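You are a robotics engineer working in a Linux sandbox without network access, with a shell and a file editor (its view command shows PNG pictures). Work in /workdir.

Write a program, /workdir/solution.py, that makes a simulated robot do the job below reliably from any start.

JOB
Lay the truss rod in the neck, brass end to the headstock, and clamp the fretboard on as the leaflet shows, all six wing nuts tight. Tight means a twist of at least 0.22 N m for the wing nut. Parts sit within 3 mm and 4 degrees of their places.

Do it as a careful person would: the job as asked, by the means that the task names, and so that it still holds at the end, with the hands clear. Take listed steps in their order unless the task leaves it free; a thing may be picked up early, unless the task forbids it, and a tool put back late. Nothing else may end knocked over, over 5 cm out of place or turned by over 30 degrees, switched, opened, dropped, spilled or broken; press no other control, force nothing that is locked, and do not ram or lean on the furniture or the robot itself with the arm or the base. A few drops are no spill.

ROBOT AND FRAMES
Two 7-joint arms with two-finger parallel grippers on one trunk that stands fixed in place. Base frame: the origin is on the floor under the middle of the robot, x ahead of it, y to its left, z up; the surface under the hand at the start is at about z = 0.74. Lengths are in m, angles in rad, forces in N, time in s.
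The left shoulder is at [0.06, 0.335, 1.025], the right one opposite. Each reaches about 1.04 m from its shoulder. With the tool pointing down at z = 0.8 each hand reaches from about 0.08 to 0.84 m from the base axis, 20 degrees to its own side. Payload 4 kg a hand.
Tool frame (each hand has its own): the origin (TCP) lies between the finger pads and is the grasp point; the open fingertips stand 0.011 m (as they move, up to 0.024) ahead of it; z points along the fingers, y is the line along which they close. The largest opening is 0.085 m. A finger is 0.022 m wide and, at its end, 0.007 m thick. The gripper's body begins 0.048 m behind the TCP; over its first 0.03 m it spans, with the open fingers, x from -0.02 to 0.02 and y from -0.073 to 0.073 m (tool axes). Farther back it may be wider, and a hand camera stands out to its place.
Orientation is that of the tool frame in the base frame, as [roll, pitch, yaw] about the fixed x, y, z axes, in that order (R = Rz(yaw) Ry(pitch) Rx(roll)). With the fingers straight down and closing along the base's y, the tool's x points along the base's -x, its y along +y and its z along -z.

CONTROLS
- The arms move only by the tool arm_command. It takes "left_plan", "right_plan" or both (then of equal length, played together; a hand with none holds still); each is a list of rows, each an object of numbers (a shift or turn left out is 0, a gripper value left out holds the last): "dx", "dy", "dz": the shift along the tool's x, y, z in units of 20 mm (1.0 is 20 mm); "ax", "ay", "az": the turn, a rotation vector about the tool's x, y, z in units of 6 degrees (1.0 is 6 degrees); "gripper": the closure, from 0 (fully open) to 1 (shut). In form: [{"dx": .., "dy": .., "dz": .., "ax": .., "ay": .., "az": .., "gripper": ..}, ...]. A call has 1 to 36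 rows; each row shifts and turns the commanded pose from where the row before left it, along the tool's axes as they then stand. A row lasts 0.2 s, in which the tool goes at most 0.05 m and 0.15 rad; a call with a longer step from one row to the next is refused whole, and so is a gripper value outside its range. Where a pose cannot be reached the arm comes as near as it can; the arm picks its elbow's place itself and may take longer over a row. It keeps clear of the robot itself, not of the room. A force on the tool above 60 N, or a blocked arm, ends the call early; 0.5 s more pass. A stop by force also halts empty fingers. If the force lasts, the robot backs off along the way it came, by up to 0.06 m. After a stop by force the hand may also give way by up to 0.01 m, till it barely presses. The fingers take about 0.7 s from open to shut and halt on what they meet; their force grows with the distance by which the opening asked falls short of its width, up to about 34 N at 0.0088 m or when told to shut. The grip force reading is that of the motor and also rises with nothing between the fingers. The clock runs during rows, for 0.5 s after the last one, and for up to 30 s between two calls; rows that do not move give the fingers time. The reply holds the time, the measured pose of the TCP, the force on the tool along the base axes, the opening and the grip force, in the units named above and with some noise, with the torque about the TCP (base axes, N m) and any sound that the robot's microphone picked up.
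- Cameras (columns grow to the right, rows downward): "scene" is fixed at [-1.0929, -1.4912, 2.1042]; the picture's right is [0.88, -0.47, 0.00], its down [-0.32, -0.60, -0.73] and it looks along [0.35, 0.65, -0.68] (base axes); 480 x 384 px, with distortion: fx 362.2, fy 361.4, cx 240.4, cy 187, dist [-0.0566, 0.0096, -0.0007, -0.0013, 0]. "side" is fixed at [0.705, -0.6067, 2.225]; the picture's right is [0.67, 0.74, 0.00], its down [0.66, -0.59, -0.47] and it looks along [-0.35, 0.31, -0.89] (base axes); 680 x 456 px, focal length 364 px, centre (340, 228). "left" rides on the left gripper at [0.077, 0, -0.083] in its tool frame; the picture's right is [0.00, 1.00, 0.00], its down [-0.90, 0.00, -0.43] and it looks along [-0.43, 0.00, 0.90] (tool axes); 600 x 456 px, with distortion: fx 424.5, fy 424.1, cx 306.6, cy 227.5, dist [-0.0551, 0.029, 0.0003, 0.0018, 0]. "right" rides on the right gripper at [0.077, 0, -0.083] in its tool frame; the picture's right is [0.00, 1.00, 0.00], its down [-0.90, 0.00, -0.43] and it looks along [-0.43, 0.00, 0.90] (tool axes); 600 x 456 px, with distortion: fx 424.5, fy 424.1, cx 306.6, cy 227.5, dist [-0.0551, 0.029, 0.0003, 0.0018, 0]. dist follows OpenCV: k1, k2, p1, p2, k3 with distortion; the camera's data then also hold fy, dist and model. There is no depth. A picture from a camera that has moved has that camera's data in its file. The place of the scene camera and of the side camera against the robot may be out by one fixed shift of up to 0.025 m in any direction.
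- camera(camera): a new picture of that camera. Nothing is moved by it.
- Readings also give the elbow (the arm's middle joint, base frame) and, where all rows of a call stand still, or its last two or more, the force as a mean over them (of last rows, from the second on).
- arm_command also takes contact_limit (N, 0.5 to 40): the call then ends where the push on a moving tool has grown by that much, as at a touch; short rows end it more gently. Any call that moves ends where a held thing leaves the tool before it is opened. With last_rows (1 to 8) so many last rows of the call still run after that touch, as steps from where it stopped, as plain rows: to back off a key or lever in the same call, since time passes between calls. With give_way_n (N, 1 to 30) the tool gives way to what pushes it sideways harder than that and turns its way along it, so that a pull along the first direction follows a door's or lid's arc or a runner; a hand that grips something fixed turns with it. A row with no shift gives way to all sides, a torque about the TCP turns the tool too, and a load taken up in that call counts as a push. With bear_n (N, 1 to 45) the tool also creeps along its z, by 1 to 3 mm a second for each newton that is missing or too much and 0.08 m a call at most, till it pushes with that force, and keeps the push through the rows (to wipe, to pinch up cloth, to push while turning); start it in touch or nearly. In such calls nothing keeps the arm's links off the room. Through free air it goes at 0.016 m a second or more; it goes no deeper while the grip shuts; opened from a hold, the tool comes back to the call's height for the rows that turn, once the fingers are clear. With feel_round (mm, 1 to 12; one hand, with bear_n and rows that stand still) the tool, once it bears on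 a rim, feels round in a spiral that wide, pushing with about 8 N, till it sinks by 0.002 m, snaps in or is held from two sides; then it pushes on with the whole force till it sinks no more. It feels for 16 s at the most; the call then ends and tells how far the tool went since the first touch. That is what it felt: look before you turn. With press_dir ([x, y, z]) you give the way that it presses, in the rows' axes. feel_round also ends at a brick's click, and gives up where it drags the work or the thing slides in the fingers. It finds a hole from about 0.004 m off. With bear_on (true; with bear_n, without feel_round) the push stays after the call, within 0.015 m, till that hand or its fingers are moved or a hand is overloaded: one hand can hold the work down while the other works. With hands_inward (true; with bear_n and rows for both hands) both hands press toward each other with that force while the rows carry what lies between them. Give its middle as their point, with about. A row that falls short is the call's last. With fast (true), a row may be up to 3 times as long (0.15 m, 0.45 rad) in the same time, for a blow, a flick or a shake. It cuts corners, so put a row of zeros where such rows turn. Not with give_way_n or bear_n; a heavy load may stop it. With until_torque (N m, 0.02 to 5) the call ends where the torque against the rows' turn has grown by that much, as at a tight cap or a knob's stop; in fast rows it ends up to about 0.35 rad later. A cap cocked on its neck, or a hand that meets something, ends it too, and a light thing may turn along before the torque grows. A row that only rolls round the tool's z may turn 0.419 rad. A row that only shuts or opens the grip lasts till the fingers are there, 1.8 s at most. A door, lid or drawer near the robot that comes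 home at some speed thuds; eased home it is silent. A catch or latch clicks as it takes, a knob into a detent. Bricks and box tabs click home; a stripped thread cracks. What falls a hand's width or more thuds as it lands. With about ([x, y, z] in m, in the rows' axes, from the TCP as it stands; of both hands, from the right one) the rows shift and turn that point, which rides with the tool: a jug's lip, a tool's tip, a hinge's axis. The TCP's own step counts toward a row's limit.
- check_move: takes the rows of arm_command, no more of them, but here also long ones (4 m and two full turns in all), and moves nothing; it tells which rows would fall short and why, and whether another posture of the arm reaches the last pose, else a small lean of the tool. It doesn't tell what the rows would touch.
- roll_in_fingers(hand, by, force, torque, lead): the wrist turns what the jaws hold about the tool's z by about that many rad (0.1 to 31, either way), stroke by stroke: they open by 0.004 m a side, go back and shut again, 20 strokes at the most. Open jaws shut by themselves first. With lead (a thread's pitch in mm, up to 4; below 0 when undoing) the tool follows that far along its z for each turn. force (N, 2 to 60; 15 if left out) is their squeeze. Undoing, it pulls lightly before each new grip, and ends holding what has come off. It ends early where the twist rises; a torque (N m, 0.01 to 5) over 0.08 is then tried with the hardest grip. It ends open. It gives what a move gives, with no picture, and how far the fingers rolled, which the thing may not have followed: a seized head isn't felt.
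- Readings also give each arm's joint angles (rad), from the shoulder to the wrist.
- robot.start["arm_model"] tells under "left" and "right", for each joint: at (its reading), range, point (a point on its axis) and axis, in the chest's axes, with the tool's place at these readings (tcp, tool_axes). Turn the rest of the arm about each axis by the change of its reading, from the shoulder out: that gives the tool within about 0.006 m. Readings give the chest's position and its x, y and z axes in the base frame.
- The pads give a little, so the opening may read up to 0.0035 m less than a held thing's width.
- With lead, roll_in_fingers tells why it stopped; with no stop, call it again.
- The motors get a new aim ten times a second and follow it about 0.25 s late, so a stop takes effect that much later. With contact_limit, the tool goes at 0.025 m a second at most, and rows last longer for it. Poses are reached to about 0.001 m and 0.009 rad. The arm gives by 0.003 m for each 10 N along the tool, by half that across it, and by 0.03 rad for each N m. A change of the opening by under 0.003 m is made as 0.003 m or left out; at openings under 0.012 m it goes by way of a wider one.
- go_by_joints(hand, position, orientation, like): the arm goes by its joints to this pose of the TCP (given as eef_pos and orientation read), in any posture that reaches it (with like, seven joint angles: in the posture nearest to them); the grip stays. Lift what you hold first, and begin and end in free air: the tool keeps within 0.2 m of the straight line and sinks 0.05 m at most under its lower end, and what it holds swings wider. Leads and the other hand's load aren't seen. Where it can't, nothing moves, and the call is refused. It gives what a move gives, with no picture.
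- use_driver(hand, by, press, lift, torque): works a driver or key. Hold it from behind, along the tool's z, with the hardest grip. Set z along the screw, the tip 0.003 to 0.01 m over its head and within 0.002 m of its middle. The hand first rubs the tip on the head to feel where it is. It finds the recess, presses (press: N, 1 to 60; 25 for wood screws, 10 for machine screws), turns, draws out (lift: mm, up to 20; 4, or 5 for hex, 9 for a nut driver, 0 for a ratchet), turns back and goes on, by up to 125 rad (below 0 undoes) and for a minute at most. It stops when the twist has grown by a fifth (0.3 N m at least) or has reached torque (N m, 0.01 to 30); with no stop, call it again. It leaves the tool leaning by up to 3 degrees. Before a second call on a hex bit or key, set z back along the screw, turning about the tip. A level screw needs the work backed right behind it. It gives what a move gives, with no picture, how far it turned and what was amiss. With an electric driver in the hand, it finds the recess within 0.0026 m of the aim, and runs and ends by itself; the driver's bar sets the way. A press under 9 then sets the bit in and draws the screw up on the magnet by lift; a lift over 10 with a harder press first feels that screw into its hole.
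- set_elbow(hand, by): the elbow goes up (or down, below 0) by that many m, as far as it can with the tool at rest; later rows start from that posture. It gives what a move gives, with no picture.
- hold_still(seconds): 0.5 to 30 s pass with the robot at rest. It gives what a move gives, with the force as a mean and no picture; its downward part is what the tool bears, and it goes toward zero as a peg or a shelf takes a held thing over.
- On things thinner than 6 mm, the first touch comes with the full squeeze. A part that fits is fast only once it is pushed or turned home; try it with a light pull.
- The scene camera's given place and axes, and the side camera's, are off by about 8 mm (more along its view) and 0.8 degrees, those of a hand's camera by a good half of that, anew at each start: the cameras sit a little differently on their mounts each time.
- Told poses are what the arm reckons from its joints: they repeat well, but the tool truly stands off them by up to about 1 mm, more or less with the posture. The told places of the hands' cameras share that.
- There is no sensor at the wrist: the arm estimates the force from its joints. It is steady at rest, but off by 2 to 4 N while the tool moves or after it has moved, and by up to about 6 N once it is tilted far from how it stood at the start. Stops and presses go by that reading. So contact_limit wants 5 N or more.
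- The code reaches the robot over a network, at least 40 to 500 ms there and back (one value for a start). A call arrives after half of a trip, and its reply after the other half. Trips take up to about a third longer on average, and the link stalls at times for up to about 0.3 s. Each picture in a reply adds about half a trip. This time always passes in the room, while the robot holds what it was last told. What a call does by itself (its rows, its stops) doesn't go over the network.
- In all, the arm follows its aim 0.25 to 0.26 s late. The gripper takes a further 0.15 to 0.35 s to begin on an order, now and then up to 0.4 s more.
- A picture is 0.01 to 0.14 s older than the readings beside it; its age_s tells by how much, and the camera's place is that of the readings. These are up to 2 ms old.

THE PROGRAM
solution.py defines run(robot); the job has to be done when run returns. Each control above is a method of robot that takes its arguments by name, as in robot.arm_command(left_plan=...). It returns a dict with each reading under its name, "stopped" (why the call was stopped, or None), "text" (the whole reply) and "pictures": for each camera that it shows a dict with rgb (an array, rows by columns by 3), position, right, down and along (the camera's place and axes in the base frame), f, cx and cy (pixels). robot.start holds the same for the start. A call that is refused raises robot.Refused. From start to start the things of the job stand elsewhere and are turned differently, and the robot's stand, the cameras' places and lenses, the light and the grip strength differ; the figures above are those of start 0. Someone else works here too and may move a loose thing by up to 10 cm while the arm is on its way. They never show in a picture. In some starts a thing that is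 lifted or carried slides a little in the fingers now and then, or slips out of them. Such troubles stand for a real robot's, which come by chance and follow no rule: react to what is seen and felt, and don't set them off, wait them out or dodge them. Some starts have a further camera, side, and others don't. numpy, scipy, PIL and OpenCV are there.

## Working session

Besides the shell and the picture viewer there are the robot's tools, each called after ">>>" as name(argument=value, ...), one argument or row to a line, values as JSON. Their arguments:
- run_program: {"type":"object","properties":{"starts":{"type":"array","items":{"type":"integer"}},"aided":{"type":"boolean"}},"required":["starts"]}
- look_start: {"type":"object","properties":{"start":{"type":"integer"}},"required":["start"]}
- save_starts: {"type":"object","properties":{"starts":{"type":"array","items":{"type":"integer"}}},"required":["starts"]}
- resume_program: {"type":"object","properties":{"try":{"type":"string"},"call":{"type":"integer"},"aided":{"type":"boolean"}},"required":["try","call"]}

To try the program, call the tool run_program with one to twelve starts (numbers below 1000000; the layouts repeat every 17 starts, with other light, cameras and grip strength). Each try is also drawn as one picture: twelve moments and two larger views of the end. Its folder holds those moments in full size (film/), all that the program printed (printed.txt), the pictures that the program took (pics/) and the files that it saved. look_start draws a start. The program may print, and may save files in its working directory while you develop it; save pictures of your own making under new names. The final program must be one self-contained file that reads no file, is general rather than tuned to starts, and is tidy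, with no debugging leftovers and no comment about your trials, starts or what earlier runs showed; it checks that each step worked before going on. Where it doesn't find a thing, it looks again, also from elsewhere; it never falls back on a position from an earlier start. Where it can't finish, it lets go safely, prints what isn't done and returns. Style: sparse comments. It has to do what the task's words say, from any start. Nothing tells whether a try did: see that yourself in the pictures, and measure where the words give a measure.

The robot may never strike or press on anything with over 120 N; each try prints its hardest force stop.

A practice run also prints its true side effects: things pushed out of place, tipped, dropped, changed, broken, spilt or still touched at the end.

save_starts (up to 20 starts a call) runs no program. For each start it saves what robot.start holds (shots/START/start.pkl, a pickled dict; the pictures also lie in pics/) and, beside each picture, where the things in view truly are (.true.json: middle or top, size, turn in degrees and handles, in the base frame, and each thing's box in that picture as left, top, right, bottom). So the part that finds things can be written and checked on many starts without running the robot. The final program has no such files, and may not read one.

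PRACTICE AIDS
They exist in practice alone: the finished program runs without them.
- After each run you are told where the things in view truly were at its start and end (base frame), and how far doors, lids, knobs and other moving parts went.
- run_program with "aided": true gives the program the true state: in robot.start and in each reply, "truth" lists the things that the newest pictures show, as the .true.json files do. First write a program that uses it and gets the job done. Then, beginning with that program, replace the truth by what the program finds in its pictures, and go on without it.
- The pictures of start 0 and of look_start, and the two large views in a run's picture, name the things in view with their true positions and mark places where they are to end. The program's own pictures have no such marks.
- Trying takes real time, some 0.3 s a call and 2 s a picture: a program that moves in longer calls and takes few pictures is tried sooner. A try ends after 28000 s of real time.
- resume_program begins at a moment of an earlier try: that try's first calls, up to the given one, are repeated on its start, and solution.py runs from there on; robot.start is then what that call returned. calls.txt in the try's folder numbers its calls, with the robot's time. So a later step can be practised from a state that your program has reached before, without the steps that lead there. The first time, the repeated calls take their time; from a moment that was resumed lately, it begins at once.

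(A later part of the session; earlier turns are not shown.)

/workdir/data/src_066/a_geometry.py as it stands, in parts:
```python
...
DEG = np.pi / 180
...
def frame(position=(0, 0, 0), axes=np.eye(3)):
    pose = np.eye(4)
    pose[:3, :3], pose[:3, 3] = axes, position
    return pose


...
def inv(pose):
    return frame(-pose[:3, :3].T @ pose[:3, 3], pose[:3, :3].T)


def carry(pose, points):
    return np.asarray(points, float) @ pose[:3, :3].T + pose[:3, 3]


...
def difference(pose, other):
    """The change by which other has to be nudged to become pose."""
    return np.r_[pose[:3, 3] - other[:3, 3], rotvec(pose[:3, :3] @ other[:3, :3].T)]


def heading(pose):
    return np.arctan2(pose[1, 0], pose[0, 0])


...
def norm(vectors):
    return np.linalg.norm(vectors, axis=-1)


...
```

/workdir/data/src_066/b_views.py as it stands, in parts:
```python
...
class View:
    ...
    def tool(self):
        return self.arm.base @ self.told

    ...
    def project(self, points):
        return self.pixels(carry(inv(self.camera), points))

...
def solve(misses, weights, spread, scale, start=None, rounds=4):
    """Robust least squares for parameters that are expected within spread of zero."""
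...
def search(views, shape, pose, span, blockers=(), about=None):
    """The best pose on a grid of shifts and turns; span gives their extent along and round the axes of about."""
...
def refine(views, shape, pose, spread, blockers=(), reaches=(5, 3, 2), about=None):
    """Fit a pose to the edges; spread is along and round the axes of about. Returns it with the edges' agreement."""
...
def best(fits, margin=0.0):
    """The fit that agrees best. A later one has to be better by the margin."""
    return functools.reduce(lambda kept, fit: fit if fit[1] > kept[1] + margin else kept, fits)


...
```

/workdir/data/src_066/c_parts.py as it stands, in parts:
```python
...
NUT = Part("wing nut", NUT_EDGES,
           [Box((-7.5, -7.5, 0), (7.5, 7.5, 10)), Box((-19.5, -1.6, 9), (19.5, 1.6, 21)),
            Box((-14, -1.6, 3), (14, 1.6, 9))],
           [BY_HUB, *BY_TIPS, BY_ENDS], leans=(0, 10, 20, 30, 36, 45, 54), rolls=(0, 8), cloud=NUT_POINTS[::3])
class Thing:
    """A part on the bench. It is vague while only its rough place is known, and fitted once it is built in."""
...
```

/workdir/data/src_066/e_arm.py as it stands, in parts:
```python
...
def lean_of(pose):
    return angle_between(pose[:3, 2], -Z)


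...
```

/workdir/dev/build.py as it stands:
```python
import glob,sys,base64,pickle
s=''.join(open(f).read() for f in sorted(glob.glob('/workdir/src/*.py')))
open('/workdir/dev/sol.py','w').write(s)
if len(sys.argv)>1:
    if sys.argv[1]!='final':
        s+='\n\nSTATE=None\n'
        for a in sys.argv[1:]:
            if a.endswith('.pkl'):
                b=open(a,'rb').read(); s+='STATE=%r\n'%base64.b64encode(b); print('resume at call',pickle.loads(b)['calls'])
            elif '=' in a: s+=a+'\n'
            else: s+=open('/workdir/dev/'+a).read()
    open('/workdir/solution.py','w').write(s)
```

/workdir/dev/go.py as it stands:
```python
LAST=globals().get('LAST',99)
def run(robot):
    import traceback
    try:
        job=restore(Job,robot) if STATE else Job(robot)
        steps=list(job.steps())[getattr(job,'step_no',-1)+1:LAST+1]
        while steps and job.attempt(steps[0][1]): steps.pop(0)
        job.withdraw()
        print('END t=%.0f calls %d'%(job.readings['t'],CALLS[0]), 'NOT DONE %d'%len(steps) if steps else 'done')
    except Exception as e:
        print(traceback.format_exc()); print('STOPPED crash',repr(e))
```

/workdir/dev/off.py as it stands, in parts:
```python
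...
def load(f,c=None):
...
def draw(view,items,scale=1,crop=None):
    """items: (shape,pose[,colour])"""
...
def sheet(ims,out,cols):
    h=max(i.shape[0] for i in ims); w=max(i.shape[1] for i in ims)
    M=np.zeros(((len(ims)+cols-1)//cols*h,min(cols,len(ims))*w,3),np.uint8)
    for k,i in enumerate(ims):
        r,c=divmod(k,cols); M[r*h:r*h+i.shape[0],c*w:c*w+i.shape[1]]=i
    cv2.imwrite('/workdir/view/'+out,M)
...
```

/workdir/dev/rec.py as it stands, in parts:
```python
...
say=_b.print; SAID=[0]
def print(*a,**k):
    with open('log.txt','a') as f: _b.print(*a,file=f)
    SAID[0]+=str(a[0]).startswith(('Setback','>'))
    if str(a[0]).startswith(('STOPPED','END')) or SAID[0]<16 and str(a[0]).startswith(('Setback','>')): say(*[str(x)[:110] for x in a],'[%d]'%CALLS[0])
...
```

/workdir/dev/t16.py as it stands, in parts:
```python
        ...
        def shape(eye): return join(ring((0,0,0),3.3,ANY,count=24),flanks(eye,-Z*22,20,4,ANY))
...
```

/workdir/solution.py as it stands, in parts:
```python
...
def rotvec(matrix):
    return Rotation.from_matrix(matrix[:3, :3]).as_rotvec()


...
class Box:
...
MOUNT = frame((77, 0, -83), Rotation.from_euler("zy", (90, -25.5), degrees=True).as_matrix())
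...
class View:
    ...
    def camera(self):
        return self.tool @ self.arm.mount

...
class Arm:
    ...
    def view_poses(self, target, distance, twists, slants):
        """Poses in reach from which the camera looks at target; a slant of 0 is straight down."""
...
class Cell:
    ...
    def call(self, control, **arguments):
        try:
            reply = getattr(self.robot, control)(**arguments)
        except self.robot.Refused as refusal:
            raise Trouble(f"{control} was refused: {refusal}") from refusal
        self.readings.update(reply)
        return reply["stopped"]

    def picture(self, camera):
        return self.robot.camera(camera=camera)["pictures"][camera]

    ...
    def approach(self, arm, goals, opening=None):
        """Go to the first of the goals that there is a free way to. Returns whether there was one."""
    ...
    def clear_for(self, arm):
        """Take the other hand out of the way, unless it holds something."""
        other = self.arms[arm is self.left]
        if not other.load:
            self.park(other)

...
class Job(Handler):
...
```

```bash
cd /workdir && grep "in hand\|slid in" runs/068_start108/log.txt | cut -c1-120; cat dev/vm.py
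```

```text
   [73] in hand, 3 views: share 1.00 slid 3.0 [ 0.1  0.5 -2.   0.1  0.2  0.1]
   [103] in hand, 1 views: share 0.50 slid 0.7 [-0.  -0.1 -0.1  0.  -1.2  0. ]
   [128] in hand, 1 views: share 0.25 slid 1.6 [-1.4 -0.  -0.8 -0.   3.  -0. ]
   [131] in hand, 2 views: share 0.80 slid 1.5 [ 0.6 -0.3  1.4 -0.   0.5 -0. ]
   [160] in hand, 3 views: share 0.71 slid 2.2 [ 0.1  0.2 -0.1  0.   0.4  0.1]
   [167] in hand, 1 views: share 1.00 slid 1.8 [-0.1 -0.1  0.2  0.  -0.4  0. ]
   [198] in hand, 3 views: share 0.66 slid 6.3 [ 0.  -0.6 -2.5 -0.  -0.7  0.2]
   [204] in hand, 1 views: share 0.53 slid 1.5 [ 0.  -0.2 -1.4 -0.   0.   0. ]
   [227] in hand, 1 views: share 0.66 slid 0.3 [ 0.1 -0.1  0.1  0.   0.1 -0. ]
   [250] in hand, 1 views: share 0.65 slid 2.1 [-1.6  0.2 -0.5  0.   0.6  0. ]
   [275] in hand, 1 views: share 0.70 slid 4.7 [-2.9  0.6 -0.8 -0.1  2.7  0.3]
   [278] in hand, 2 views: share 0.59 slid 2.6 [-0.9  0.3 -1.6 -0.2  0.5  0.3]
   [328] in hand, 1 views: share 0.88 slid 2.8 [ 2.2 -0.1  1.6  0.   1.2 -0. ]
   [331] in hand, 2 views: share 0.84 slid 3.1 [ 2.4 -0.2  1.2  0.  -1.  -0.1]
Setback: a wing nut has slid in the fingers.
   [384] in hand, 1 views: share 0.84 slid 3.6 [ 1.4 -0.2  3.   0.   1.1 -0. ]
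   [386] in hand, 1 views: share 0.84 slid 3.6 [ 1.2 -0.2  3.   0.   1.1 -0. ]
Setback: a wing nut has slid in the fingers.
   [449] in hand, 1 views: share 0.91 slid 1.3 [-0.7 -0.1  1.  -0.   0.2  0. ]
   [537] in hand, 1 views: share 0.71 slid 7.4 [-0.8  0.   6.8  0.  -1.6 -0. ]
   [540] in hand, 2 views: share 0.83 slid 4.6 [ 4.2 -0.  -0.  -0.   2.1  0. ]
Setback: a wing nut has slid in the fingers.
   [597] in hand, 1 views: share 0.89 slid 3.5 [ 2.5 -0.3  2.1  0.   2.4 -0. ]
   [601] in hand, 1 views: share 0.89 slid 3.6 [ 2.3 -0.3  2.2  0.   2.4 -0. ]
Setback: a wing nut has slid in the fingers.
   [660] in hand, 1 views: share 0.70 slid 6.1 [-1.1 -0.1  5.9  0.  -0.5  0. ]
   [663] in hand, 2 views: share 0.81 slid 2.9 [ 2.6 -0.2  0.9 -0.  -0.2 -0. ]
Setback: a wing nut has slid in the fingers.
   [716] in hand, 1 views: share 0.71 slid 6.5 [ 0.  -0.3  6.5  0.  -0.1  0. ]
   [719] in hand, 2 views: share 0.57 slid 6.6 [-1.2 -0.2  6.7  0.  -0.1 -0.1]
Setback: a wing nut has slid in the fingers.
   [783] in hand, 1 views: share 0.80 slid 3.5 [ 1.3 -0.   2.8  0.   1.8  0. ]
   [786] in hand, 2 views: share 0.73 slid 3.1 [ 2.8 -0.2  0.9 -0.   3.4 -0. ]
Setback: a wing nut has slid in the fingers.
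   [843] in hand, 1 views: share 0.84 slid 3.2 [ 1.1  0.   3.  -0.   0.1  0. ]
   [847] in hand, 2 views: share 0.74 slid 3.2 [ 2.6 -0.2  0.9  0.   3.1  0. ]
Setback: a wing nut has slid in the fingers.
   [932] in hand, 1 views: share 0.86 slid 1.9 [-0.8 -0.3  1.1 -0.   1.1  0. ]
   [977] in hand, 1 views: share 0.87 slid 0.5 [-0.2 -0.   0.2  0.   0.3 -0. ]
   [1020] in hand, 1 views: share 0.83 slid 1.3 [ 0.2 -0.   0.7  0.   1.8 -0. ]
   [1067] in hand, 1 views: share 0.87 slid 1.8 [-0.1 -0.2  0.8 -0.   2.5 -0. ]
   [1114] in hand, 1 views: share 0.91 slid 2.3 [ 0.5 -0.3  1.4 -0.   2.6 -0. ]
   [1117] in hand, 2 views: share 0.73 slid 2.0 [ 1.5  0.  -0.6 -0.   3.4  0. ]
# usage: vm.py out.png cols scale run:call[+]...
import os; os.chdir('/workdir')
from off import *
P={p.name:p for p in sol.__dict__.values() if isinstance(p,Part)}
ims=[]
for it in sys.argv[4:]:
    mark=it.endswith('+'); run,n=it.rstrip('+').split(':')
    c,vs,d=load(f'runs/{run}/v{int(n):04d}.pkl')
    im=draw(vs[0],[(P[k].edges,p) for k,p,f in d['things'] if not f] if mark else [],float(sys.argv[3])).copy(); cv2.putText(im,it[4:],(4,16),0,.55,(0,255,255),2); ims.append(im)
sheet(ims,sys.argv[1],int(sys.argv[2]))
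```

```bash
cd /workdir && cat dev/off.py | head -40; cat > dev/t90.py <<'EOF'
import os; os.chdir('/workdir')
from off import *
ims=[]
for n in (328,384,449,537,597,660,716,783,932,977,1020,1114):
    c,vs,d=load(f'runs/068_start108/v{n:04d}.pkl')
    v=vs[0]; name,ih,tool,op=list(d['loads'].values())[0]
    uv=v.project(carry(tool@ih,[(0,0,8)]))[0].astype(int)
    im=draw(v,[(NUT.edges,tool@ih)],3).copy()
    x,y=uv*3
    im=im[max(y-190,0):y+130,x-200:x+200].copy(); im=cv2.copyMakeBorder(im,0,320-im.shape[0],0,0,0)
    cv2.putText(im,str(n),(4,16),0,.55,(0,255,255),2); ims.append(im)
sheet(ims,'a.png',4)
EOF
python3 dev/t90.py
```

```text
import sys,pickle,glob,json,time; sys.path.insert(0,'/workdir/dev')
from sol import *
import sol
np.set_printoptions(precision=2,suppress=True,linewidth=200)
class FakeRobot:
    def __init__(s): s.start=pickle.load(open('/workdir/shots/0/start.pkl','rb'))
def load(f,c=None):
    d=pickle.load(open(f,'rb'))
    if c is None:
        c=Cell(FakeRobot())
        for n,a in d['arms'].items(): getattr(c,n).__dict__.update(a)
    vs=[]
    for v in d['views']:
        w=View.__new__(View); w.__dict__.update(v); w.rgb=cv2.imdecode(v['png'],1); w.arm=getattr(c,v['arm']); vs.append(w)
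    return c,vs,d
def draw(view,items,scale=1,crop=None):
    """items: (shape,pose[,colour])"""
    im=cv2.resize(view.rgb[...,::-1].copy(),None,fx=scale,fy=scale,interpolation=cv2.INTER_CUBIC)
    for it in items:
        for t in traces([view],it[0],it[1],2):
            for uv,a in zip(t.uv,t.agreement(it[1])):
                p=(uv+.5)*scale-.5
                cv2.circle(im,(int(p[0]*16),int(p[1]*16)),12,(0,255,0) if a>.5 else (255,0,255),-1,cv2.LINE_AA,4)
    if crop is not None:
        p,h=crop; u,v=np.int32(view.project(np.array([p]))[0]*scale); h=int(h*scale)
        im=cv2.copyMakeBorder(im,h,h,h,h,0); u=int(np.clip(u,0,600*scale)); v=int(np.clip(v,0,456*scale)); im=im[v:v+2*h,u:u+2*h]
    return im
def sheet(ims,out,cols):
    h=max(i.shape[0] for i in ims); w=max(i.shape[1] for i in ims)
    M=np.zeros(((len(ims)+cols-1)//cols*h,min(cols,len(ims))*w,3),np.uint8)
    for k,i in enumerate(ims):
        r,c=divmod(k,cols); M[r*h:r*h+i.shape[0],c*w:c*w+i.shape[1]]=i
    cv2.imwrite('/workdir/view/'+out,M)
def groups(views,shape,pose,key,reach=4):
    G={}
    for t in traces(views,shape,pose,reach):
        m=t.misses(pose); P=carry(pose,t.points); 
        e=t.edges; out=np.where((((t.view.camera[:3,3]-P)@pose[:3,:3]*e.face).sum(1)>0)[:,None],e.beyond,e.face)
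        g=((t.view.project(carry(pose,t.points+out*.1))-t.uv)*t.across).sum(1)*10
        for k in range(len(m)):
```

View /workdir/view/a.png

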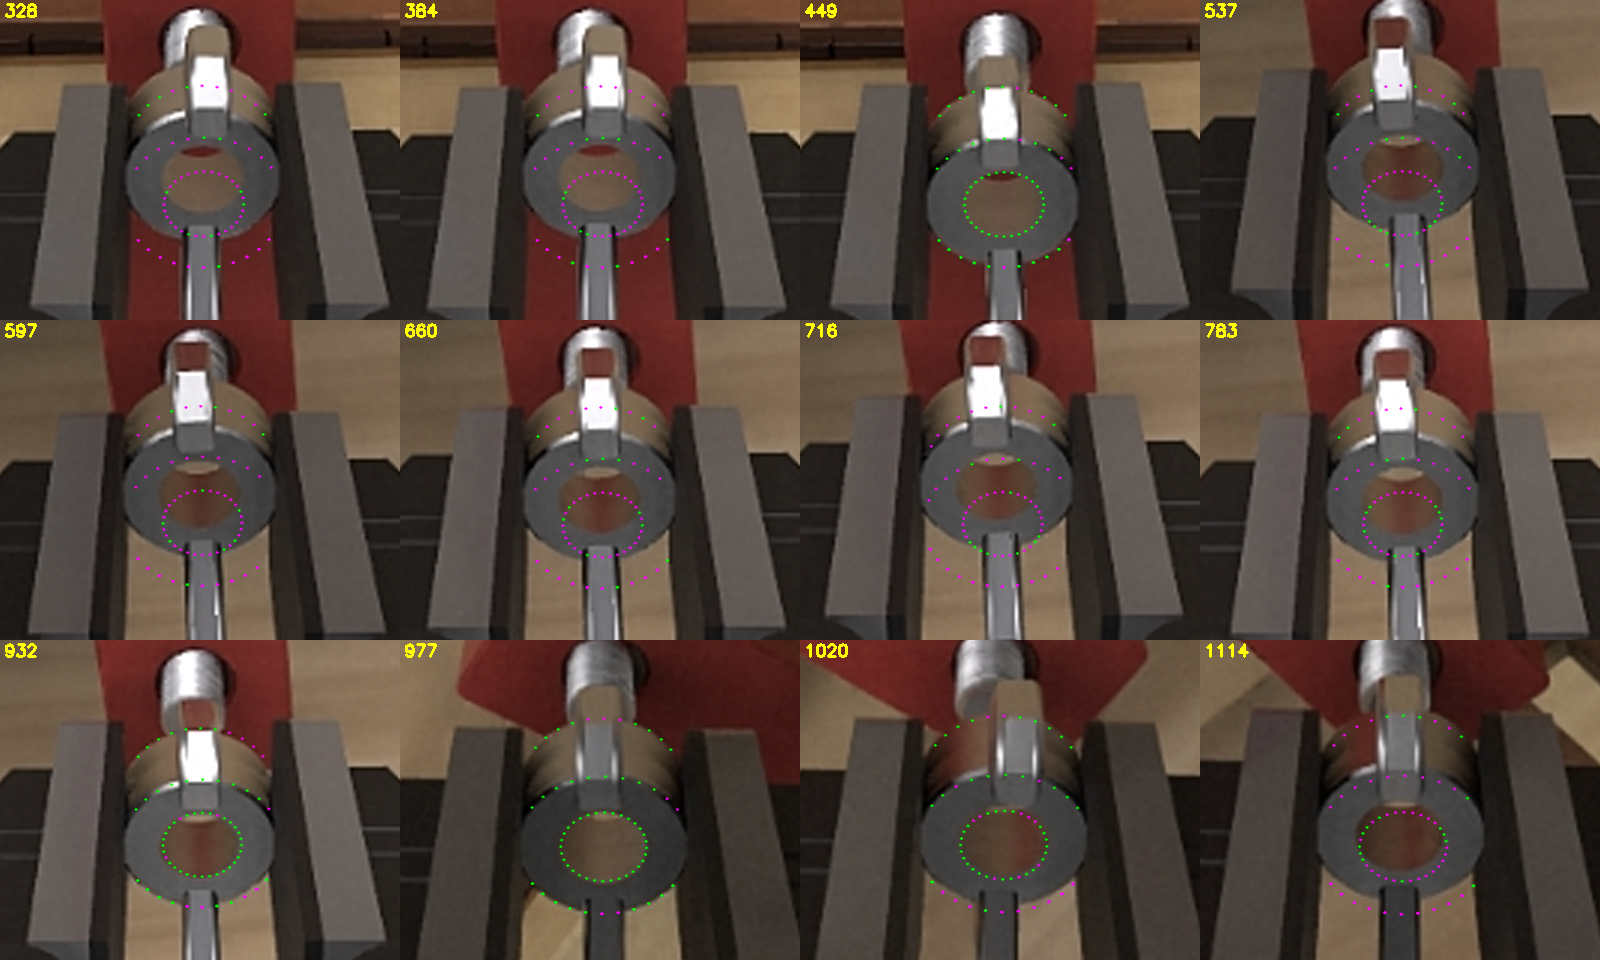

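```bash
cd /workdir && grep "take wing nut.*tilt 0.0 " runs/068_start108/log.txt | cut -c1-130; cat > dev/t91.py <<'EOF'
import os; os.chdir('/workdir')
from off import *
import re
ims=[]
calls=sorted(int(f[-8:-4]) for f in glob.glob('runs/068_start108/v*.pkl'))
for l in open('runs/068_start108/log.txt'):
    m=re.search(r'\[(\d+)\] take wing nut .* tilt 0.0 right',l)
    if not m: continue
    n=min(c for c in calls if c>int(m[1]))
    c,vs,d=load(f'runs/068_start108/v{n:04d}.pkl')
    v=vs[0]
    p0=min((p for k,p,f in d['things'] if k=='wing nut'),key=lambda p:norm(p[:3,3]-v.tool[:3,3]))
    middle=frame(Thing(NUT,p0).middle)
    starts = p0, search(vs, NUT.edges, p0, (4, 4, 0, 0, 0, 0), [], middle)
    fits = [refine(vs, NUT.edges, start, (1, 1, 0.3, 0, 0, 0.02), [], (6, 3, 2), middle) for start in starts]
    pose,share=best(fits,.15)
    print(n,[(round(s,2),(inv(v.tool)@p)[:3,3].round(1).tolist()) for p,s in fits],(inv(v.tool)@p0)[:3,3].round(1))
    im=draw(v,[(NUT.edges,pose)],4,(carry(pose,Z*8),45)).copy()
    cv2.putText(im,str(n),(4,16),0,.55,(0,255,255),2); ims.append(im)
sheet(ims,'a.png',5)
EOF
python3 dev/t91.py
```

```text
  [319] take wing nut [336.6  -51.01 741.  ] yaw -28.3 tilt 0.0 right: width 17 open 29 lean 0 twist -1.3 stretch 400 cost 0.6 -> 
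  [375] take wing nut [334.95 -50.68 741.16] yaw -28.0 tilt 0.0 right: width 17 open 29 lean 0 twist -1.3 stretch 399 cost 0.6 -> 
  [438] take wing nut [393.73 127.44 740.33] yaw 178.6 tilt 0.0 right: width 17 open 29 lean 0 twist 2.2 stretch 572 cost 0.8 -> g
  [526] take wing nut [394.48  49.77 740.36] yaw -156.6 tilt 0.0 right: width 17 open 29 lean 0 twist -0.4 stretch 512 cost 0.6 ->
  [586] take wing nut [390.58  47.29 740.42] yaw -155.2 tilt 0.0 right: width 17 open 29 lean 0 twist -0.4 stretch 508 cost 0.6 ->
  [651] take wing nut [ 395.41 -151.3   741.09] yaw -150.3 tilt 0.0 right: width 17 open 29 lean 0 twist 0.0 stretch 386 cost 0.6 
  [707] take wing nut [ 392.57 -151.75  741.11] yaw -151.9 tilt 0.0 right: width 17 open 29 lean 0 twist -0.0 stretch 383 cost 0.6
  [772] take wing nut [394.4  177.92 740.26] yaw 178.4 tilt 0.0 right: width 17 open 29 lean 0 twist -1.0 stretch 614 cost 0.7 -> 
  [832] take wing nut [392.1  178.06 740.35] yaw -0.5 tilt 0.0 right: width 17 open 29 lean 0 twist -1.0 stretch 613 cost 0.7 -> g
  [923] take wing nut [415.93 -50.4  741.04] yaw -29.2 tilt 0.0 right: width 17 open 29 lean 0 twist 2.0 stretch 459 cost 0.8 -> g
  [968] take wing nut [388.05  46.71 740.43] yaw 25.5 tilt 0.0 left: width 17 open 29 lean 0 twist -1.2 stretch 440 cost 0.6 -> go
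  [1011] take wing nut [389.46 177.42 740.5 ] yaw 4.2 tilt 0.0 left: width 17 open 29 lean 0 twist -0.5 stretch 369 cost 0.7 -> go
  [1056] take wing nut [333.32 -50.49 741.03] yaw -28.4 tilt 0.0 left: width 17 open 29 lean 0 twist -0.5 stretch 475 cost 0.5 -> 
  [1103] take wing nut [ 392.71 -150.05  741.08] yaw 31.4 tilt 0.0 left: width 17 open 29 lean 0 twist -1.5 stretch 590 cost 0.7 -
322 [(np.float64(0.83), [2.7, -0.9, 69.8]), (np.float64(0.83), [2.7, -0.9, 69.8])] [ 3.2 -0.8 69.7]
378 [(np.float64(0.76), [2.7, -1.0, 70.4]), (np.float64(0.76), [2.7, -1.0, 70.4])] [ 3.1 -1.1 70.4]
443 [(np.float64(0.84), [-1.1, -0.1, 68.9]), (np.float64(0.8), [-1.1, -0.1, 68.9])] [-0.4  0.6 68.9]
531 [(np.float64(0.8), [2.4, 0.8, 69.8]), (np.float64(0.8), [2.3, 0.8, 69.9])] [ 3.3  0.  69.8]
591 [(np.float64(0.82), [2.8, 1.2, 70.1]), (np.float64(0.82), [2.7, 1.2, 70.1])] [ 3.7  0.9 70. ]
654 [(np.float64(0.82), [2.6, 1.2, 69.8]), (np.float64(0.82), [2.6, 1.2, 69.8])] [ 3.   1.3 69.8]
710 [(np.float64(0.78), [2.6, 0.7, 70.3]), (np.float64(0.78), [2.6, 0.7, 70.3])] [ 3.3  0.8 70.2]
777 [(np.float64(0.82), [0.9, 0.9, 72.0]), (np.float64(0.8), [0.8, 0.9, 72.1])] [ 1.8  0.4 72. ]
837 [(np.float64(0.87), [2.9, 1.1, 70.6]), (np.float64(0.89), [2.8, 1.1, 70.6])] [ 3.7  0.4 70.5]
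926 [(np.float64(0.79), [-1.5, 1.0, 69.9]), (np.float64(0.76), [-1.6, 1.0, 69.9])] [-1.4  1.4 69.9]
```

View /workdir/view/a.png

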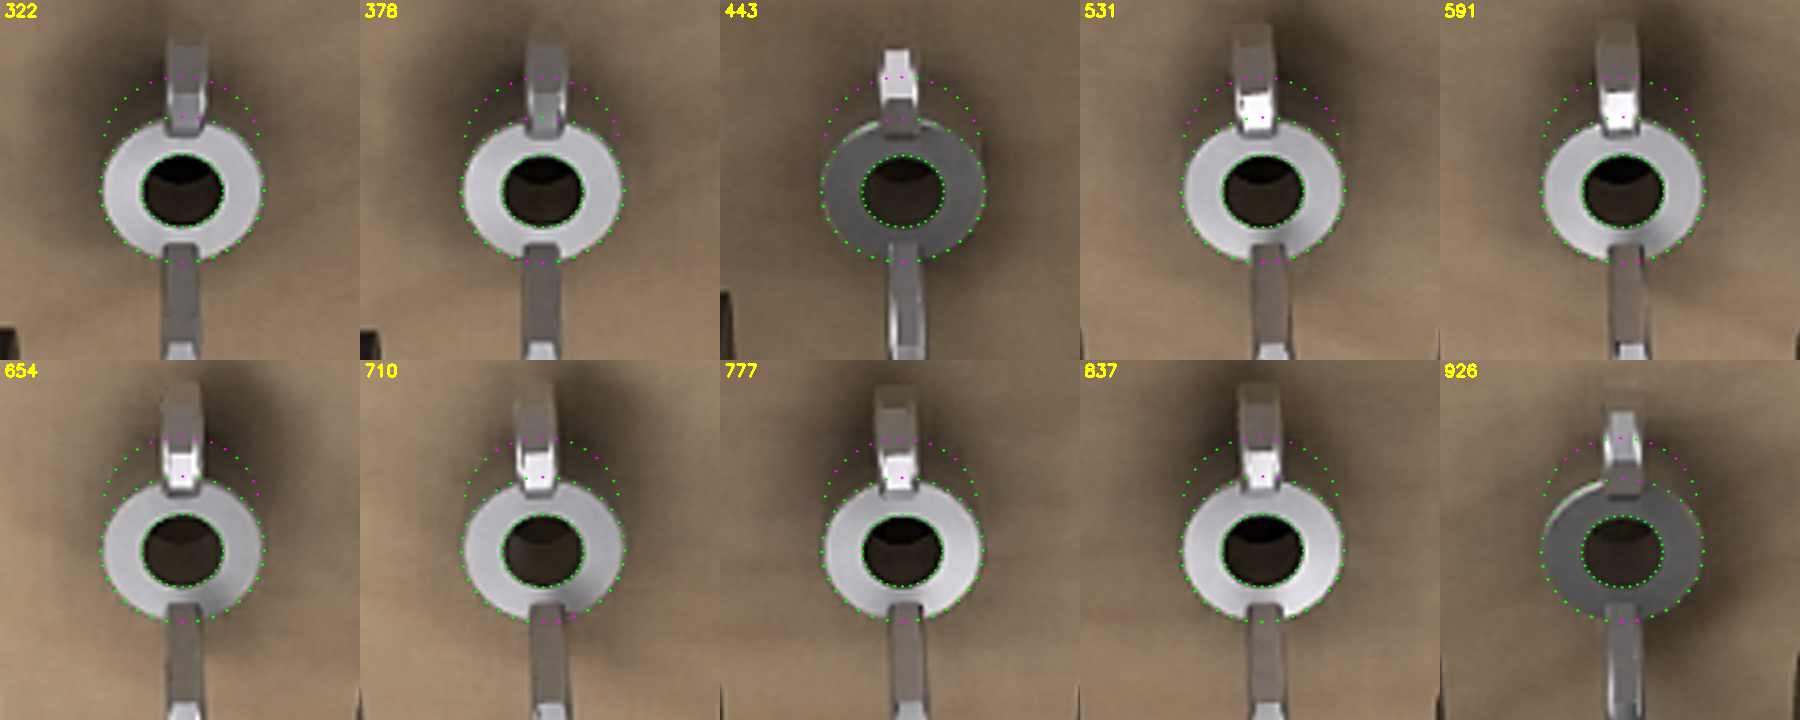

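```bash
cd /workdir && cat > dev/t92.py <<'EOF'
import os; os.chdir('/workdir')
from off import *
for run in sorted(glob.glob('runs/068_start*'))+sorted(glob.glob('runs/067_start*')):
    out={'left':[],'right':[]}
    for f in sorted(glob.glob(run+'/v*.pkl')):
        d=pickle.load(open(f,'rb')); v=d['views'][0]
        if v['arm'] in d['loads']:
            base=d['arms'][v['arm']]['base']
            out[v['arm']].append(difference(base@v['told'],d['loads'][v['arm']][2])*[1,1,1,57,57,57])
    print(run[5:],*[(k,len(o),np.mean(o,0).round(1)[:3].tolist(),np.abs(o-np.mean(o,0)).max().round(1)) for k,o in out.items() if o])
EOF
python3 dev/t92.py | sed 's/np.float64//g'
```

```text
068_start103 ('left', 8, [-0.2, -0.0, -0.0], (0.8)) ('right', 8, [-0.4, -0.2, -0.1], (0.4))
068_start104 ('left', 8, [-0.2, 0.1, -0.1], (0.4)) ('right', 8, [-0.4, 0.1, 0.1], (0.3))
068_start105 ('left', 8, [-0.1, -0.2, -0.1], (0.5)) ('right', 8, [0.4, -0.1, 0.1], (0.5))
068_start106 ('left', 10, [-0.2, -0.1, 0.1], (0.4)) ('right', 9, [-1.0, -0.2, -0.1], (1.2))
068_start107 ('left', 7, [-0.5, 0.2, 0.3], (0.2)) ('right', 9, [-0.2, -0.0, -0.2], (0.5))
068_start108 ('left', 8, [-0.2, 0.0, -0.1], (0.8)) ('right', 16, [-1.0, -0.5, -0.1], (2.4))
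068_start109 ('left', 7, [-0.2, 0.1, -0.2], (0.4)) ('right', 9, [0.4, 0.4, -0.0], (0.6))
068_start110 ('left', 12, [-0.0, -0.3, -0.0], (0.4)) ('right', 4, [0.3, 0.0, 0.4], (0.6))
068_start111 ('left', 3, [-0.1, 0.2, -0.1], (0.3)) ('right', 13, [-0.2, -0.2, 0.1], (0.8))
068_start112 ('left', 3, [-0.0, 0.1, 0.4], (0.2)) ('right', 7, [-0.2, 0.2, -0.4], (0.5))
068_start113 ('left', 7, [-0.0, -0.5, 0.2], (0.7)) ('right', 9, [0.0, -0.1, -0.3], (0.6))
068_start114 ('left', 5, [-0.3, 0.0, 0.1], (0.3)) ('right', 11, [-0.2, -0.1, 0.2], (0.5))
067_start100 ('left', 7, [-0.2, -0.2, -0.3], (0.5)) ('right', 9, [-0.3, 0.0, -0.1], (0.4))
067_start101 ('left', 7, [-0.2, -0.2, -0.1], (0.4)) ('right', 9, [0.0, 0.1, -0.1], (0.5))
067_start102 ('left', 11, [-0.0, 0.0, -0.3], (0.5)) ('right', 9, [-0.0, -0.3, -0.4], (0.9))
067_start91 ('left', 8, [-0.2, -0.1, -0.3], (0.4)) ('right', 8, [-0.2, -0.4, -0.4], (0.5))
067_start92 ('left', 7, [-0.2, -0.2, 0.2], (0.3)) ('right', 9, [-0.3, 0.2, -0.1], (0.3))
067_start93 ('left', 12, [0.3, -0.1, 0.2], (0.7)) ('right', 4, [0.2, -0.1, 0.3], (0.2))
067_start94 ('left', 3, [-0.2, 0.3, -0.5], (0.3)) ('right', 13, [-0.0, 0.1, -0.1], (0.5))
067_start95 ('left', 9, [-0.2, 0.3, 0.0], (0.5)) ('right', 9, [-0.3, 0.4, 0.4], (0.8))
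067_start96 ('left', 9, [-0.0, 0.2, -0.1], (0.5)) ('right', 9, [0.3, -0.3, -0.4], (2.6))
067_start97 ('left', 7, [-0.1, -0.2, -0.1], (0.4)) ('right', 11, [-0.2, -0.2, 0.1], (0.5))
067_start98 ('left', 5, [-0.3, -0.0, -0.2], (0.3)) ('right', 11, [-0.4, -0.4, 0.1], (0.6))
067_start99 ('left', 8, [-0.2, 0.2, 0.2], (0.3)) ('right', 8, [0.1, -0.2, -0.2], (1.1))
```

```bash
cd /workdir && cat > dev/t93.py <<'EOF'
import os; os.chdir('/workdir')
from off import *
for run,arm in (('068_start108','right'),('067_start96','right'),('068_start106','right')):
    print(run); A=[];B=[]
    for f in sorted(glob.glob('runs/'+run+'/v*.pkl')):
        d=pickle.load(open(f,'rb')); v=d['views'][0]
        if v['arm']==arm and arm in d['loads']:
            base=d['arms'][arm]['base']; t=d['loads'][arm][2]
            df=difference(base@v['told'],t)*[1,1,1,57,57,57]
            print(f[-8:-4],t[:3,3].round(),'head %.0f lean %.0f'%(heading(t)/DEG,lean_of(t)/DEG),df.round(1))
            A.append(np.c_[np.eye(3),t[:3,:3]]);B.append(df[:3])
    A=np.concatenate(A);B=np.concatenate(B); x=np.linalg.lstsq(A,B,rcond=1e-2)[0]; print(x,np.abs(A@x-B).max())
EOF
python3 dev/t93.py; cat runs/068_start108/pics/000_right.json 2>/dev/null | head -c 900; ls runs/068_start108/pics | head -8
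```

```text
068_start108
0103 [544. -89. 836.] head 30 lean 0 [-3.3 -1.5  0.2  0.2 -0.   0.1]
0128 [563. 296. 840.] head 45 lean 24 [-1.8 -0.7 -0.6  0.   0.  -0. ]
0192 [554.  84. 846.] head 90 lean 0 [-1.5 -1.6  0.3  0.   0.1  0. ]
0204 [559.  81. 821.] head 90 lean 1 [-1.8 -1.5 -0.4  0.1  0.  -0. ]
0250 [557. 106. 876.] head 0 lean 0 [-3.4 -0.2  0.1  0.   0.1  0.1]
0275 [532. 256. 884.] head -0 lean 30 [-1.5 -0.2 -0.3  0.   0.   0. ]
0328 [509. -44. 880.] head 179 lean 0 [-0.1 -0.1 -0.1  0.   0.   0. ]
0384 [509. -44. 881.] head 179 lean 0 [-0.1 -0.3 -0.1  0.   0.   0. ]
0449 [509. -45. 880.] head 179 lean 0 [-0.2 -0.2 -0.   0.   0.   0. ]
0537 [602. -45. 882.] head 174 lean 0 [-0.6  0.1 -0.7 -0.   0.2  0. ]
0597 [603. -45. 883.] head 174 lean 0 [-0.3 -0.3 -0.3  0.   0.  -0. ]
0660 [603. -44. 881.] head 174 lean 0 [-0.2 -0.3  0.   0.   0.1  0.1]
0716 [603. -44. 881.] head 174 lean 0 [-1.1 -0.5 -0.1  0.   0.1 -0. ]
0783 [603. -44. 883.] head 174 lean 0 [ 0.1 -0.1 -0.1  0.1  0.1  0. ]
0843 [603. -45. 882.] head 174 lean 0 [-0.3  0.   0.1  0.   0.1  0. ]
0932 [601. -44. 882.] head 174 lean 0 [-0.2 -0.3  0.2  0.   0.1  0.1]
[-1.85 -0.22  2.98 -1.54  0.16  3.04] 0.8348628685932085
067_start96
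0112 [545. -90. 836.] head 30 lean 0 [ 0.3 -0.4  0.1 -0.  -0.  -0. ]
0136 [564. 295. 838.] head 45 lean 24 [ 0.2  0.  -0.1 -0.  -0.   0. ]
0222 [556.  84. 846.] head 90 lean 0 [ 0.5 -0.4 -0.1  0.   0.   0.1]
0239 [556.  84. 822.] head 90 lean 0 [ 0.6 -0.3 -0.   0.   0.1  0. ]
0264 [552. -45. 878.] head 0 lean 20 [ 0.2  0.   0.  -0.   0.   0. ]
0285 [557. 105. 877.] head 0 lean 0 [ 0.2 -0.4 -0.3 -0.  -0.  -0.1]
0310 [552. 256. 883.] head 0 lean 20 [ 0.1 -1.1 -3.1 -0.2  0.2  0. ]
0387 [511. -45. 881.] head 179 lean 0 [ 0.3 -0.2 -0.1 -0.  -0.  -0. ]
0475 [605. -45. 883.] head 174 lean 0 [ 0.4  0.2 -0.3 -0.1  0.   0. ]
[ 0.28 -0.17 -0.4  -0.15  0.21  0.01] 2.5907646795404857
068_start106
0107 [544. -89. 837.] head 30 lean 0 [-2.2 -0.3 -0.4  0.1 -0.1 -0.1]
0136 [564. 296. 838.] head 45 lean 24 [-1.2  0.1 -0.1  0.1 -0.1 -0.1]
0251 [557.  82. 845.] head 90 lean 0 [-1.4 -0.8  0.   0.1 -0.  -0.1]
0261 [557.  83. 821.] head 90 lean 0 [-1.5 -0.9 -0.1  0.  -0.1 -0. ]
0328 [549. 105. 878.] head 0 lean 30 [-1.2  0.3 -0.4  0.1 -0.  -0. ]
0353 [549. 255. 879.] head 0 lean 30 [-1.3  0.1 -0.3  0.  -0.1 -0.1]
0426 [509. -44. 882.] head 179 lean 0 [-0.2  0.1  0.3  0.1 -0.  -0. ]
0515 [604. -44. 883.] head 174 lean 0 [-0.2 -0.2 -0.4  0.  -0.1 -0. ]
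0576 [603. -44. 882.] head 174 lean 0 [ 0.2 -0.1  0.2  0.1 -0.1 -0. ]
[-1.22  0.13  1.95 -1.08 -0.13  1.98] 0.39576366014067776
{"position": [0.3779, -0.3015, 1.1248], "right": [-0.0005, 1.0, 0.0009], "down": [0.9027, -0.0, 0.4302], "along": [0.4302, 0.001, -0.9027], "f": 424.5, "cx": 306.6, "cy": 227.5, "fy": 424.1, "dist": [-0.0551, 0.029, 0.0003, 0.0018, 0], "model": "radial", "age_s": 0.031}000_left.json
000_left.png
000_right.json
000_right.png
000_scene.json
000_scene.png
000_side.json
000_side.png
```

```bash
cd /workdir && cat > dev/t94.py <<'EOF'
import os; os.chdir('/workdir')
from off import *
for run in sorted(glob.glob('runs/068_start*'))+sorted(glob.glob('runs/066_start*')):
    ck=pickle.load(open(run+'/ck_00.pkl','rb')); s=run[5:]
    data={'left':([],[]),'right':([],[])}
    for f in sorted(glob.glob(run+'/v*.pkl')):
        d=pickle.load(open(f,'rb')); v=d['views'][0]; arm=v['arm']
        if arm in d['loads']:
            base=d['arms'][arm]['base']; t=d['loads'][arm][2]
            df=difference(base@v['told'],t)[:3]+ck['arms'][arm]['offset']
            data[arm][0].append(np.c_[np.eye(3),t[:3,:2]]);data[arm][1].append(df)
    for arm,(A,B) in data.items():
        A=np.concatenate(A);B=np.concatenate(B); x=np.linalg.solve(A.T@A+.05*np.eye(5),A.T@B)
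        s+=' | off %s a %s b %s rms %.2f'%(ck['arms'][arm]['offset'].round(1),x[:3].round(1),x[3:].round(1),np.std(A@x-B))
    print(s)
EOF
python3 dev/t94.py; python3 -c "
import pickle
s=pickle.load(open('/workdir/shots/0/start.pkl','rb')); print(list(s))"; grep -n "camera(" dev/x*.py dev/m*.py dev/lib0.py | head
```

```text
068_start103 | off [-0.1 -0.8  0.1] a [-0.3 -0.8  0.1] b [-0.  -0.2] rms 0.25 | off [ 2.  -0.8  0.4] a [ 1.6 -1.   0.3] b [-0.1  0. ] rms 0.15
068_start104 | off [-0.4  0.3  0.1] a [-0.6  0.4  0. ] b [-0.1 -0. ] rms 0.16 | off [-1.4 -1.3  0.2] a [-1.8 -1.2  0.3] b [-0.1 -0. ] rms 0.13
068_start105 | off [ 0.1 -0.4  0.3] a [ 0.  -0.6  0.2] b [-0.1 -0. ] rms 0.19 | off [ 1.4 -0.4  0.4] a [ 1.7 -0.4  0.5] b [-0.1  0.2] rms 0.22
068_start106 | off [ 0.5 -0.3  0. ] a [ 0.3 -0.4  0.1] b [-0.1 -0. ] rms 0.15 | off [ 2.9 -0.1 -1.8] a [ 2.  -0.  -1.8] b [-0.8 -0.2] rms 0.26
068_start107 | off [ 1.  -0.  -0.1] a [0.5 0.1 0.2] b [-0.  0.] rms 0.10 | off [0.1 1.5 0.3] a [-0.1  1.4  0.1] b [-0.  -0.1] rms 0.19
068_start108 | off [-0.5 -0.1  0.1] a [-0.7 -0.1 -0. ] b [-0.1 -0. ] rms 0.23 | off [ 1.6 -1.4 -3. ] a [ 0.  -1.6 -3. ] b [-1.2  0.1] rms 0.33
068_start109 | off [ 0.2 -0.6  0.4] a [-0.  -0.4  0.2] b [-0.1 -0.1] rms 0.15 | off [ 1.3 -1.   0.3] a [ 1.7 -0.6  0.3] b [-0.  0.] rms 0.21
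068_start110 | off [0.7 0.2 0.1] a [ 0.7 -0.1  0.1] b [-0.1 -0.1] rms 0.20 | off [0.6 1.8 0. ] a [0.7 1.9 0.4] b [-0.1  0.3] rms 0.26
068_start111 | off [-0.7 -0.4  0.1] a [-0.8 -0.1  0. ] b [-0.2 -0.2] rms 0.12 | off [ 0.1 -1.8  0.3] a [-0.1 -1.9  0.3] b [-0.2 -0.1] rms 0.22
068_start112 | off [ 0.5 -0.4  0.1] a [ 0.2 -0.2  0.5] b [ 0.1 -0.2] rms 0.12 | off [1.7 0.8 0.5] a [1.4 1.1 0.1] b [0.  0.1] rms 0.27
068_start113 | off [ 0.5  0.5 -0.1] a [0.4 0.1 0.1] b [-0.2 -0.3] rms 0.17 | off [0.2 1.7 0.5] a [0.2 1.6 0.2] b [-0.1  0.1] rms 0.27
068_start114 | off [0.4 0.4 0.1] a [0.1 0.4 0.2] b [-0.1 -0. ] rms 0.11 | off [-1.2  1.   0. ] a [-1.3  1.   0.2] b [-0.1 -0.1] rms 0.18
066_start79 | off [-0.1  0.3  0. ] a [-0.6  0.4  0. ] b [-0.2  0.1] rms 0.15 | off [-1.1 -0.7  0. ] a [-1.6 -1.1 -0.1] b [-0.2  0. ] rms 0.21
066_start80 | off [0.8 0.4 0.2] a [0.6 0.5 0.1] b [-0.1 -0. ] rms 0.23 | off [-0.1  1.7  0.2] a [-0.3  1.8  0.1] b [-0.2 -0.1] rms 0.15
066_start81 | off [-0.1 -0.6  0.2] a [-0.  -0.2 -0.1] b [-0.1  0. ] rms 0.15 | off [ 1.  -1.1  0.2] a [ 0.8 -1.2  0.1] b [0.1 0.1] rms 0.28
066_start82 | off [-0.7  0.5 -0.4] a [ 0.4  0.7 -0.5] b [1.1 0.1] rms 0.14 | off [-1.   2.   0.3] a [-1.2  1.6  0.3] b [0.1 0.2] rms 0.17
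066_start83 | off [-0.2 -0.5  0.3] a [-0.6 -0.6  0. ] b [-0.1  0.1] rms 0.24 | off [ 1.2 -1.3  0.1] a [ 1.1 -1.2  0.3] b [-0.1  0.2] rms 0.28
066_start84 | off [ 0.2 -0.2  0.1] a [-0.1 -0.7  0.1] b [-0.1  0.1] rms 0.24 | off [ 1.6 -1.1  0.3] a [ 1.3 -1.3  0.3] b [0.  0.2] rms 0.24
066_start85 | off [ 1.1 -0.5 -0. ] a [ 0.6 -0.3  0.1] b [-0.1  0. ] rms 0.23 | off [1.  1.9 0.4] a [1.  1.6 0.2] b [-0.1 -0. ] rms 0.34
066_start86 | off [ 0.5 -0.7  0.1] a [-0.1 -0.6  0. ] b [-0.2  0.1] rms 0.17 | off [ 2.3 -0.4  0.4] a [ 2.1 -0.5  0.4] b [-0.1  0.2] rms 0.27
066_start87 | off [ 0.  -0.8  0.1] a [-0.1 -0.5  0.1] b [-0.3 -0.1] rms 0.37 | off [ 1.9 -0.8  0.5] a [ 1.6 -0.8  0.3] b [ 0. -0.] rms 0.21
066_start88 | off [0.8 0.4 0.1] a [0.4 0.2 0.1] b [-0.1  0. ] rms 0.18 | off [-0.3  2.   0.5] a [-0.7  1.8  0.4] b [0. 0.] rms 0.31
066_start89 | off [0.2 0.4 0.1] a [0.1 0.6 0.1] b [-0.1 -0. ] rms 0.13 | off [-1.1  0.9  0.3] a [-1.6  0.8  0.3] b [-0.   0.2] rms 0.13
066_start90 | off [-0.3 -0.6  0.3] a [-0.3 -0.7  0.1] b [-0.1 -0. ] rms 0.13 | off [ 1.8 -1.4  0. ] a [ 1.3 -1.3  0.1] b [-0.1  0. ] rms 0.17
['stopped', 'text', 't', 'left_eef_pos', 'left_orientation', 'left_ft_force', 'left_ft_torque', 'left_width', 'left_grip_force', 'left_joint angles', 'left_elbow', 'right_eef_pos', 'right_orientation', 'right_ft_force', 'right_ft_torque', 'right_width', 'right_grip_force', 'right_joint angles', 'right_elbow', 'chest position', 'chest axes', 'pictures', 'arm_model']
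dev/lib0.py:34:        r=s.r.camera(camera=cam); s.last={**s.last,**r}
```

```bash
cd /workdir && cat > dev/x10.py <<'EOF'
def run(robot):
    c=Job(robot)
    c.fixtures = [Box((200, -900, 0), (1100, 900, c.level + 110))]
    r=robot.camera(camera='left'); print('>',[k for k in r],r['text'][:300])
    for arm in c.arms:
        A=[];B=[];rots=[]
        c.clear_for(arm)
        for tw,sl,y in ((1.7,.45,.2),(0,0,.1),(-1.8,.45,.3),(0,.9,.3),(2.4,-.2,.1),(-1,.2,.45),(.8,.7,.3)):
            if c.approach(arm,arm.view_poses((560,y*1000*arm.side,740),330,(tw,tw/2),(sl,.2))):
                early=arm.told; p0=c.picture(arm.name)
                c.call('hold_still',seconds=1); p=c.picture(arm.name); t=arm.told
                d=np.array(p['position'])*1000-(t@MOUNT)[:3,3]
                axes=np.array([p['right'],p['down'],p['along']]).T
                say(arm.name,'%.0f %.0f'%(heading(t)/DEG,lean_of(t)/DEG),d.round(1),(rotvec((t@MOUNT)[:3,:3].T@axes)/DEG).round(2),'settle',(t-early)[:3,3].round(1),'pic',(np.subtract(p['position'],p0['position'])*1000).round(1))
                A.append(np.c_[np.eye(3),t[:3,:3]]);B.append(d)
        A=np.concatenate(A);B=np.concatenate(B); x=np.linalg.solve(A.T@A+.01*np.eye(6),A.T@B); say(arm.name,'fit',x.round(2),np.std(A@x-B).round(2),'start',arm.offset.round(1))
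EOF
python3 dev/build.py rec.py go.py x10.py; tail -5 solution.py | cut -c1-80
```

```text
                d=np.array(p['position'])*1000-(t@MOUNT)[:3,3]
                axes=np.array([p['right'],p['down'],p['along']]).T
                say(arm.name,'%.0f %.0f'%(heading(t)/DEG,lean_of(t)/DEG),d.round
                A.append(np.c_[np.eye(3),t[:3,:3]]);B.append(d)
        A=np.concatenate(A);B=np.concatenate(B); x=np.linalg.solve(A.T@A+.01*np.
```

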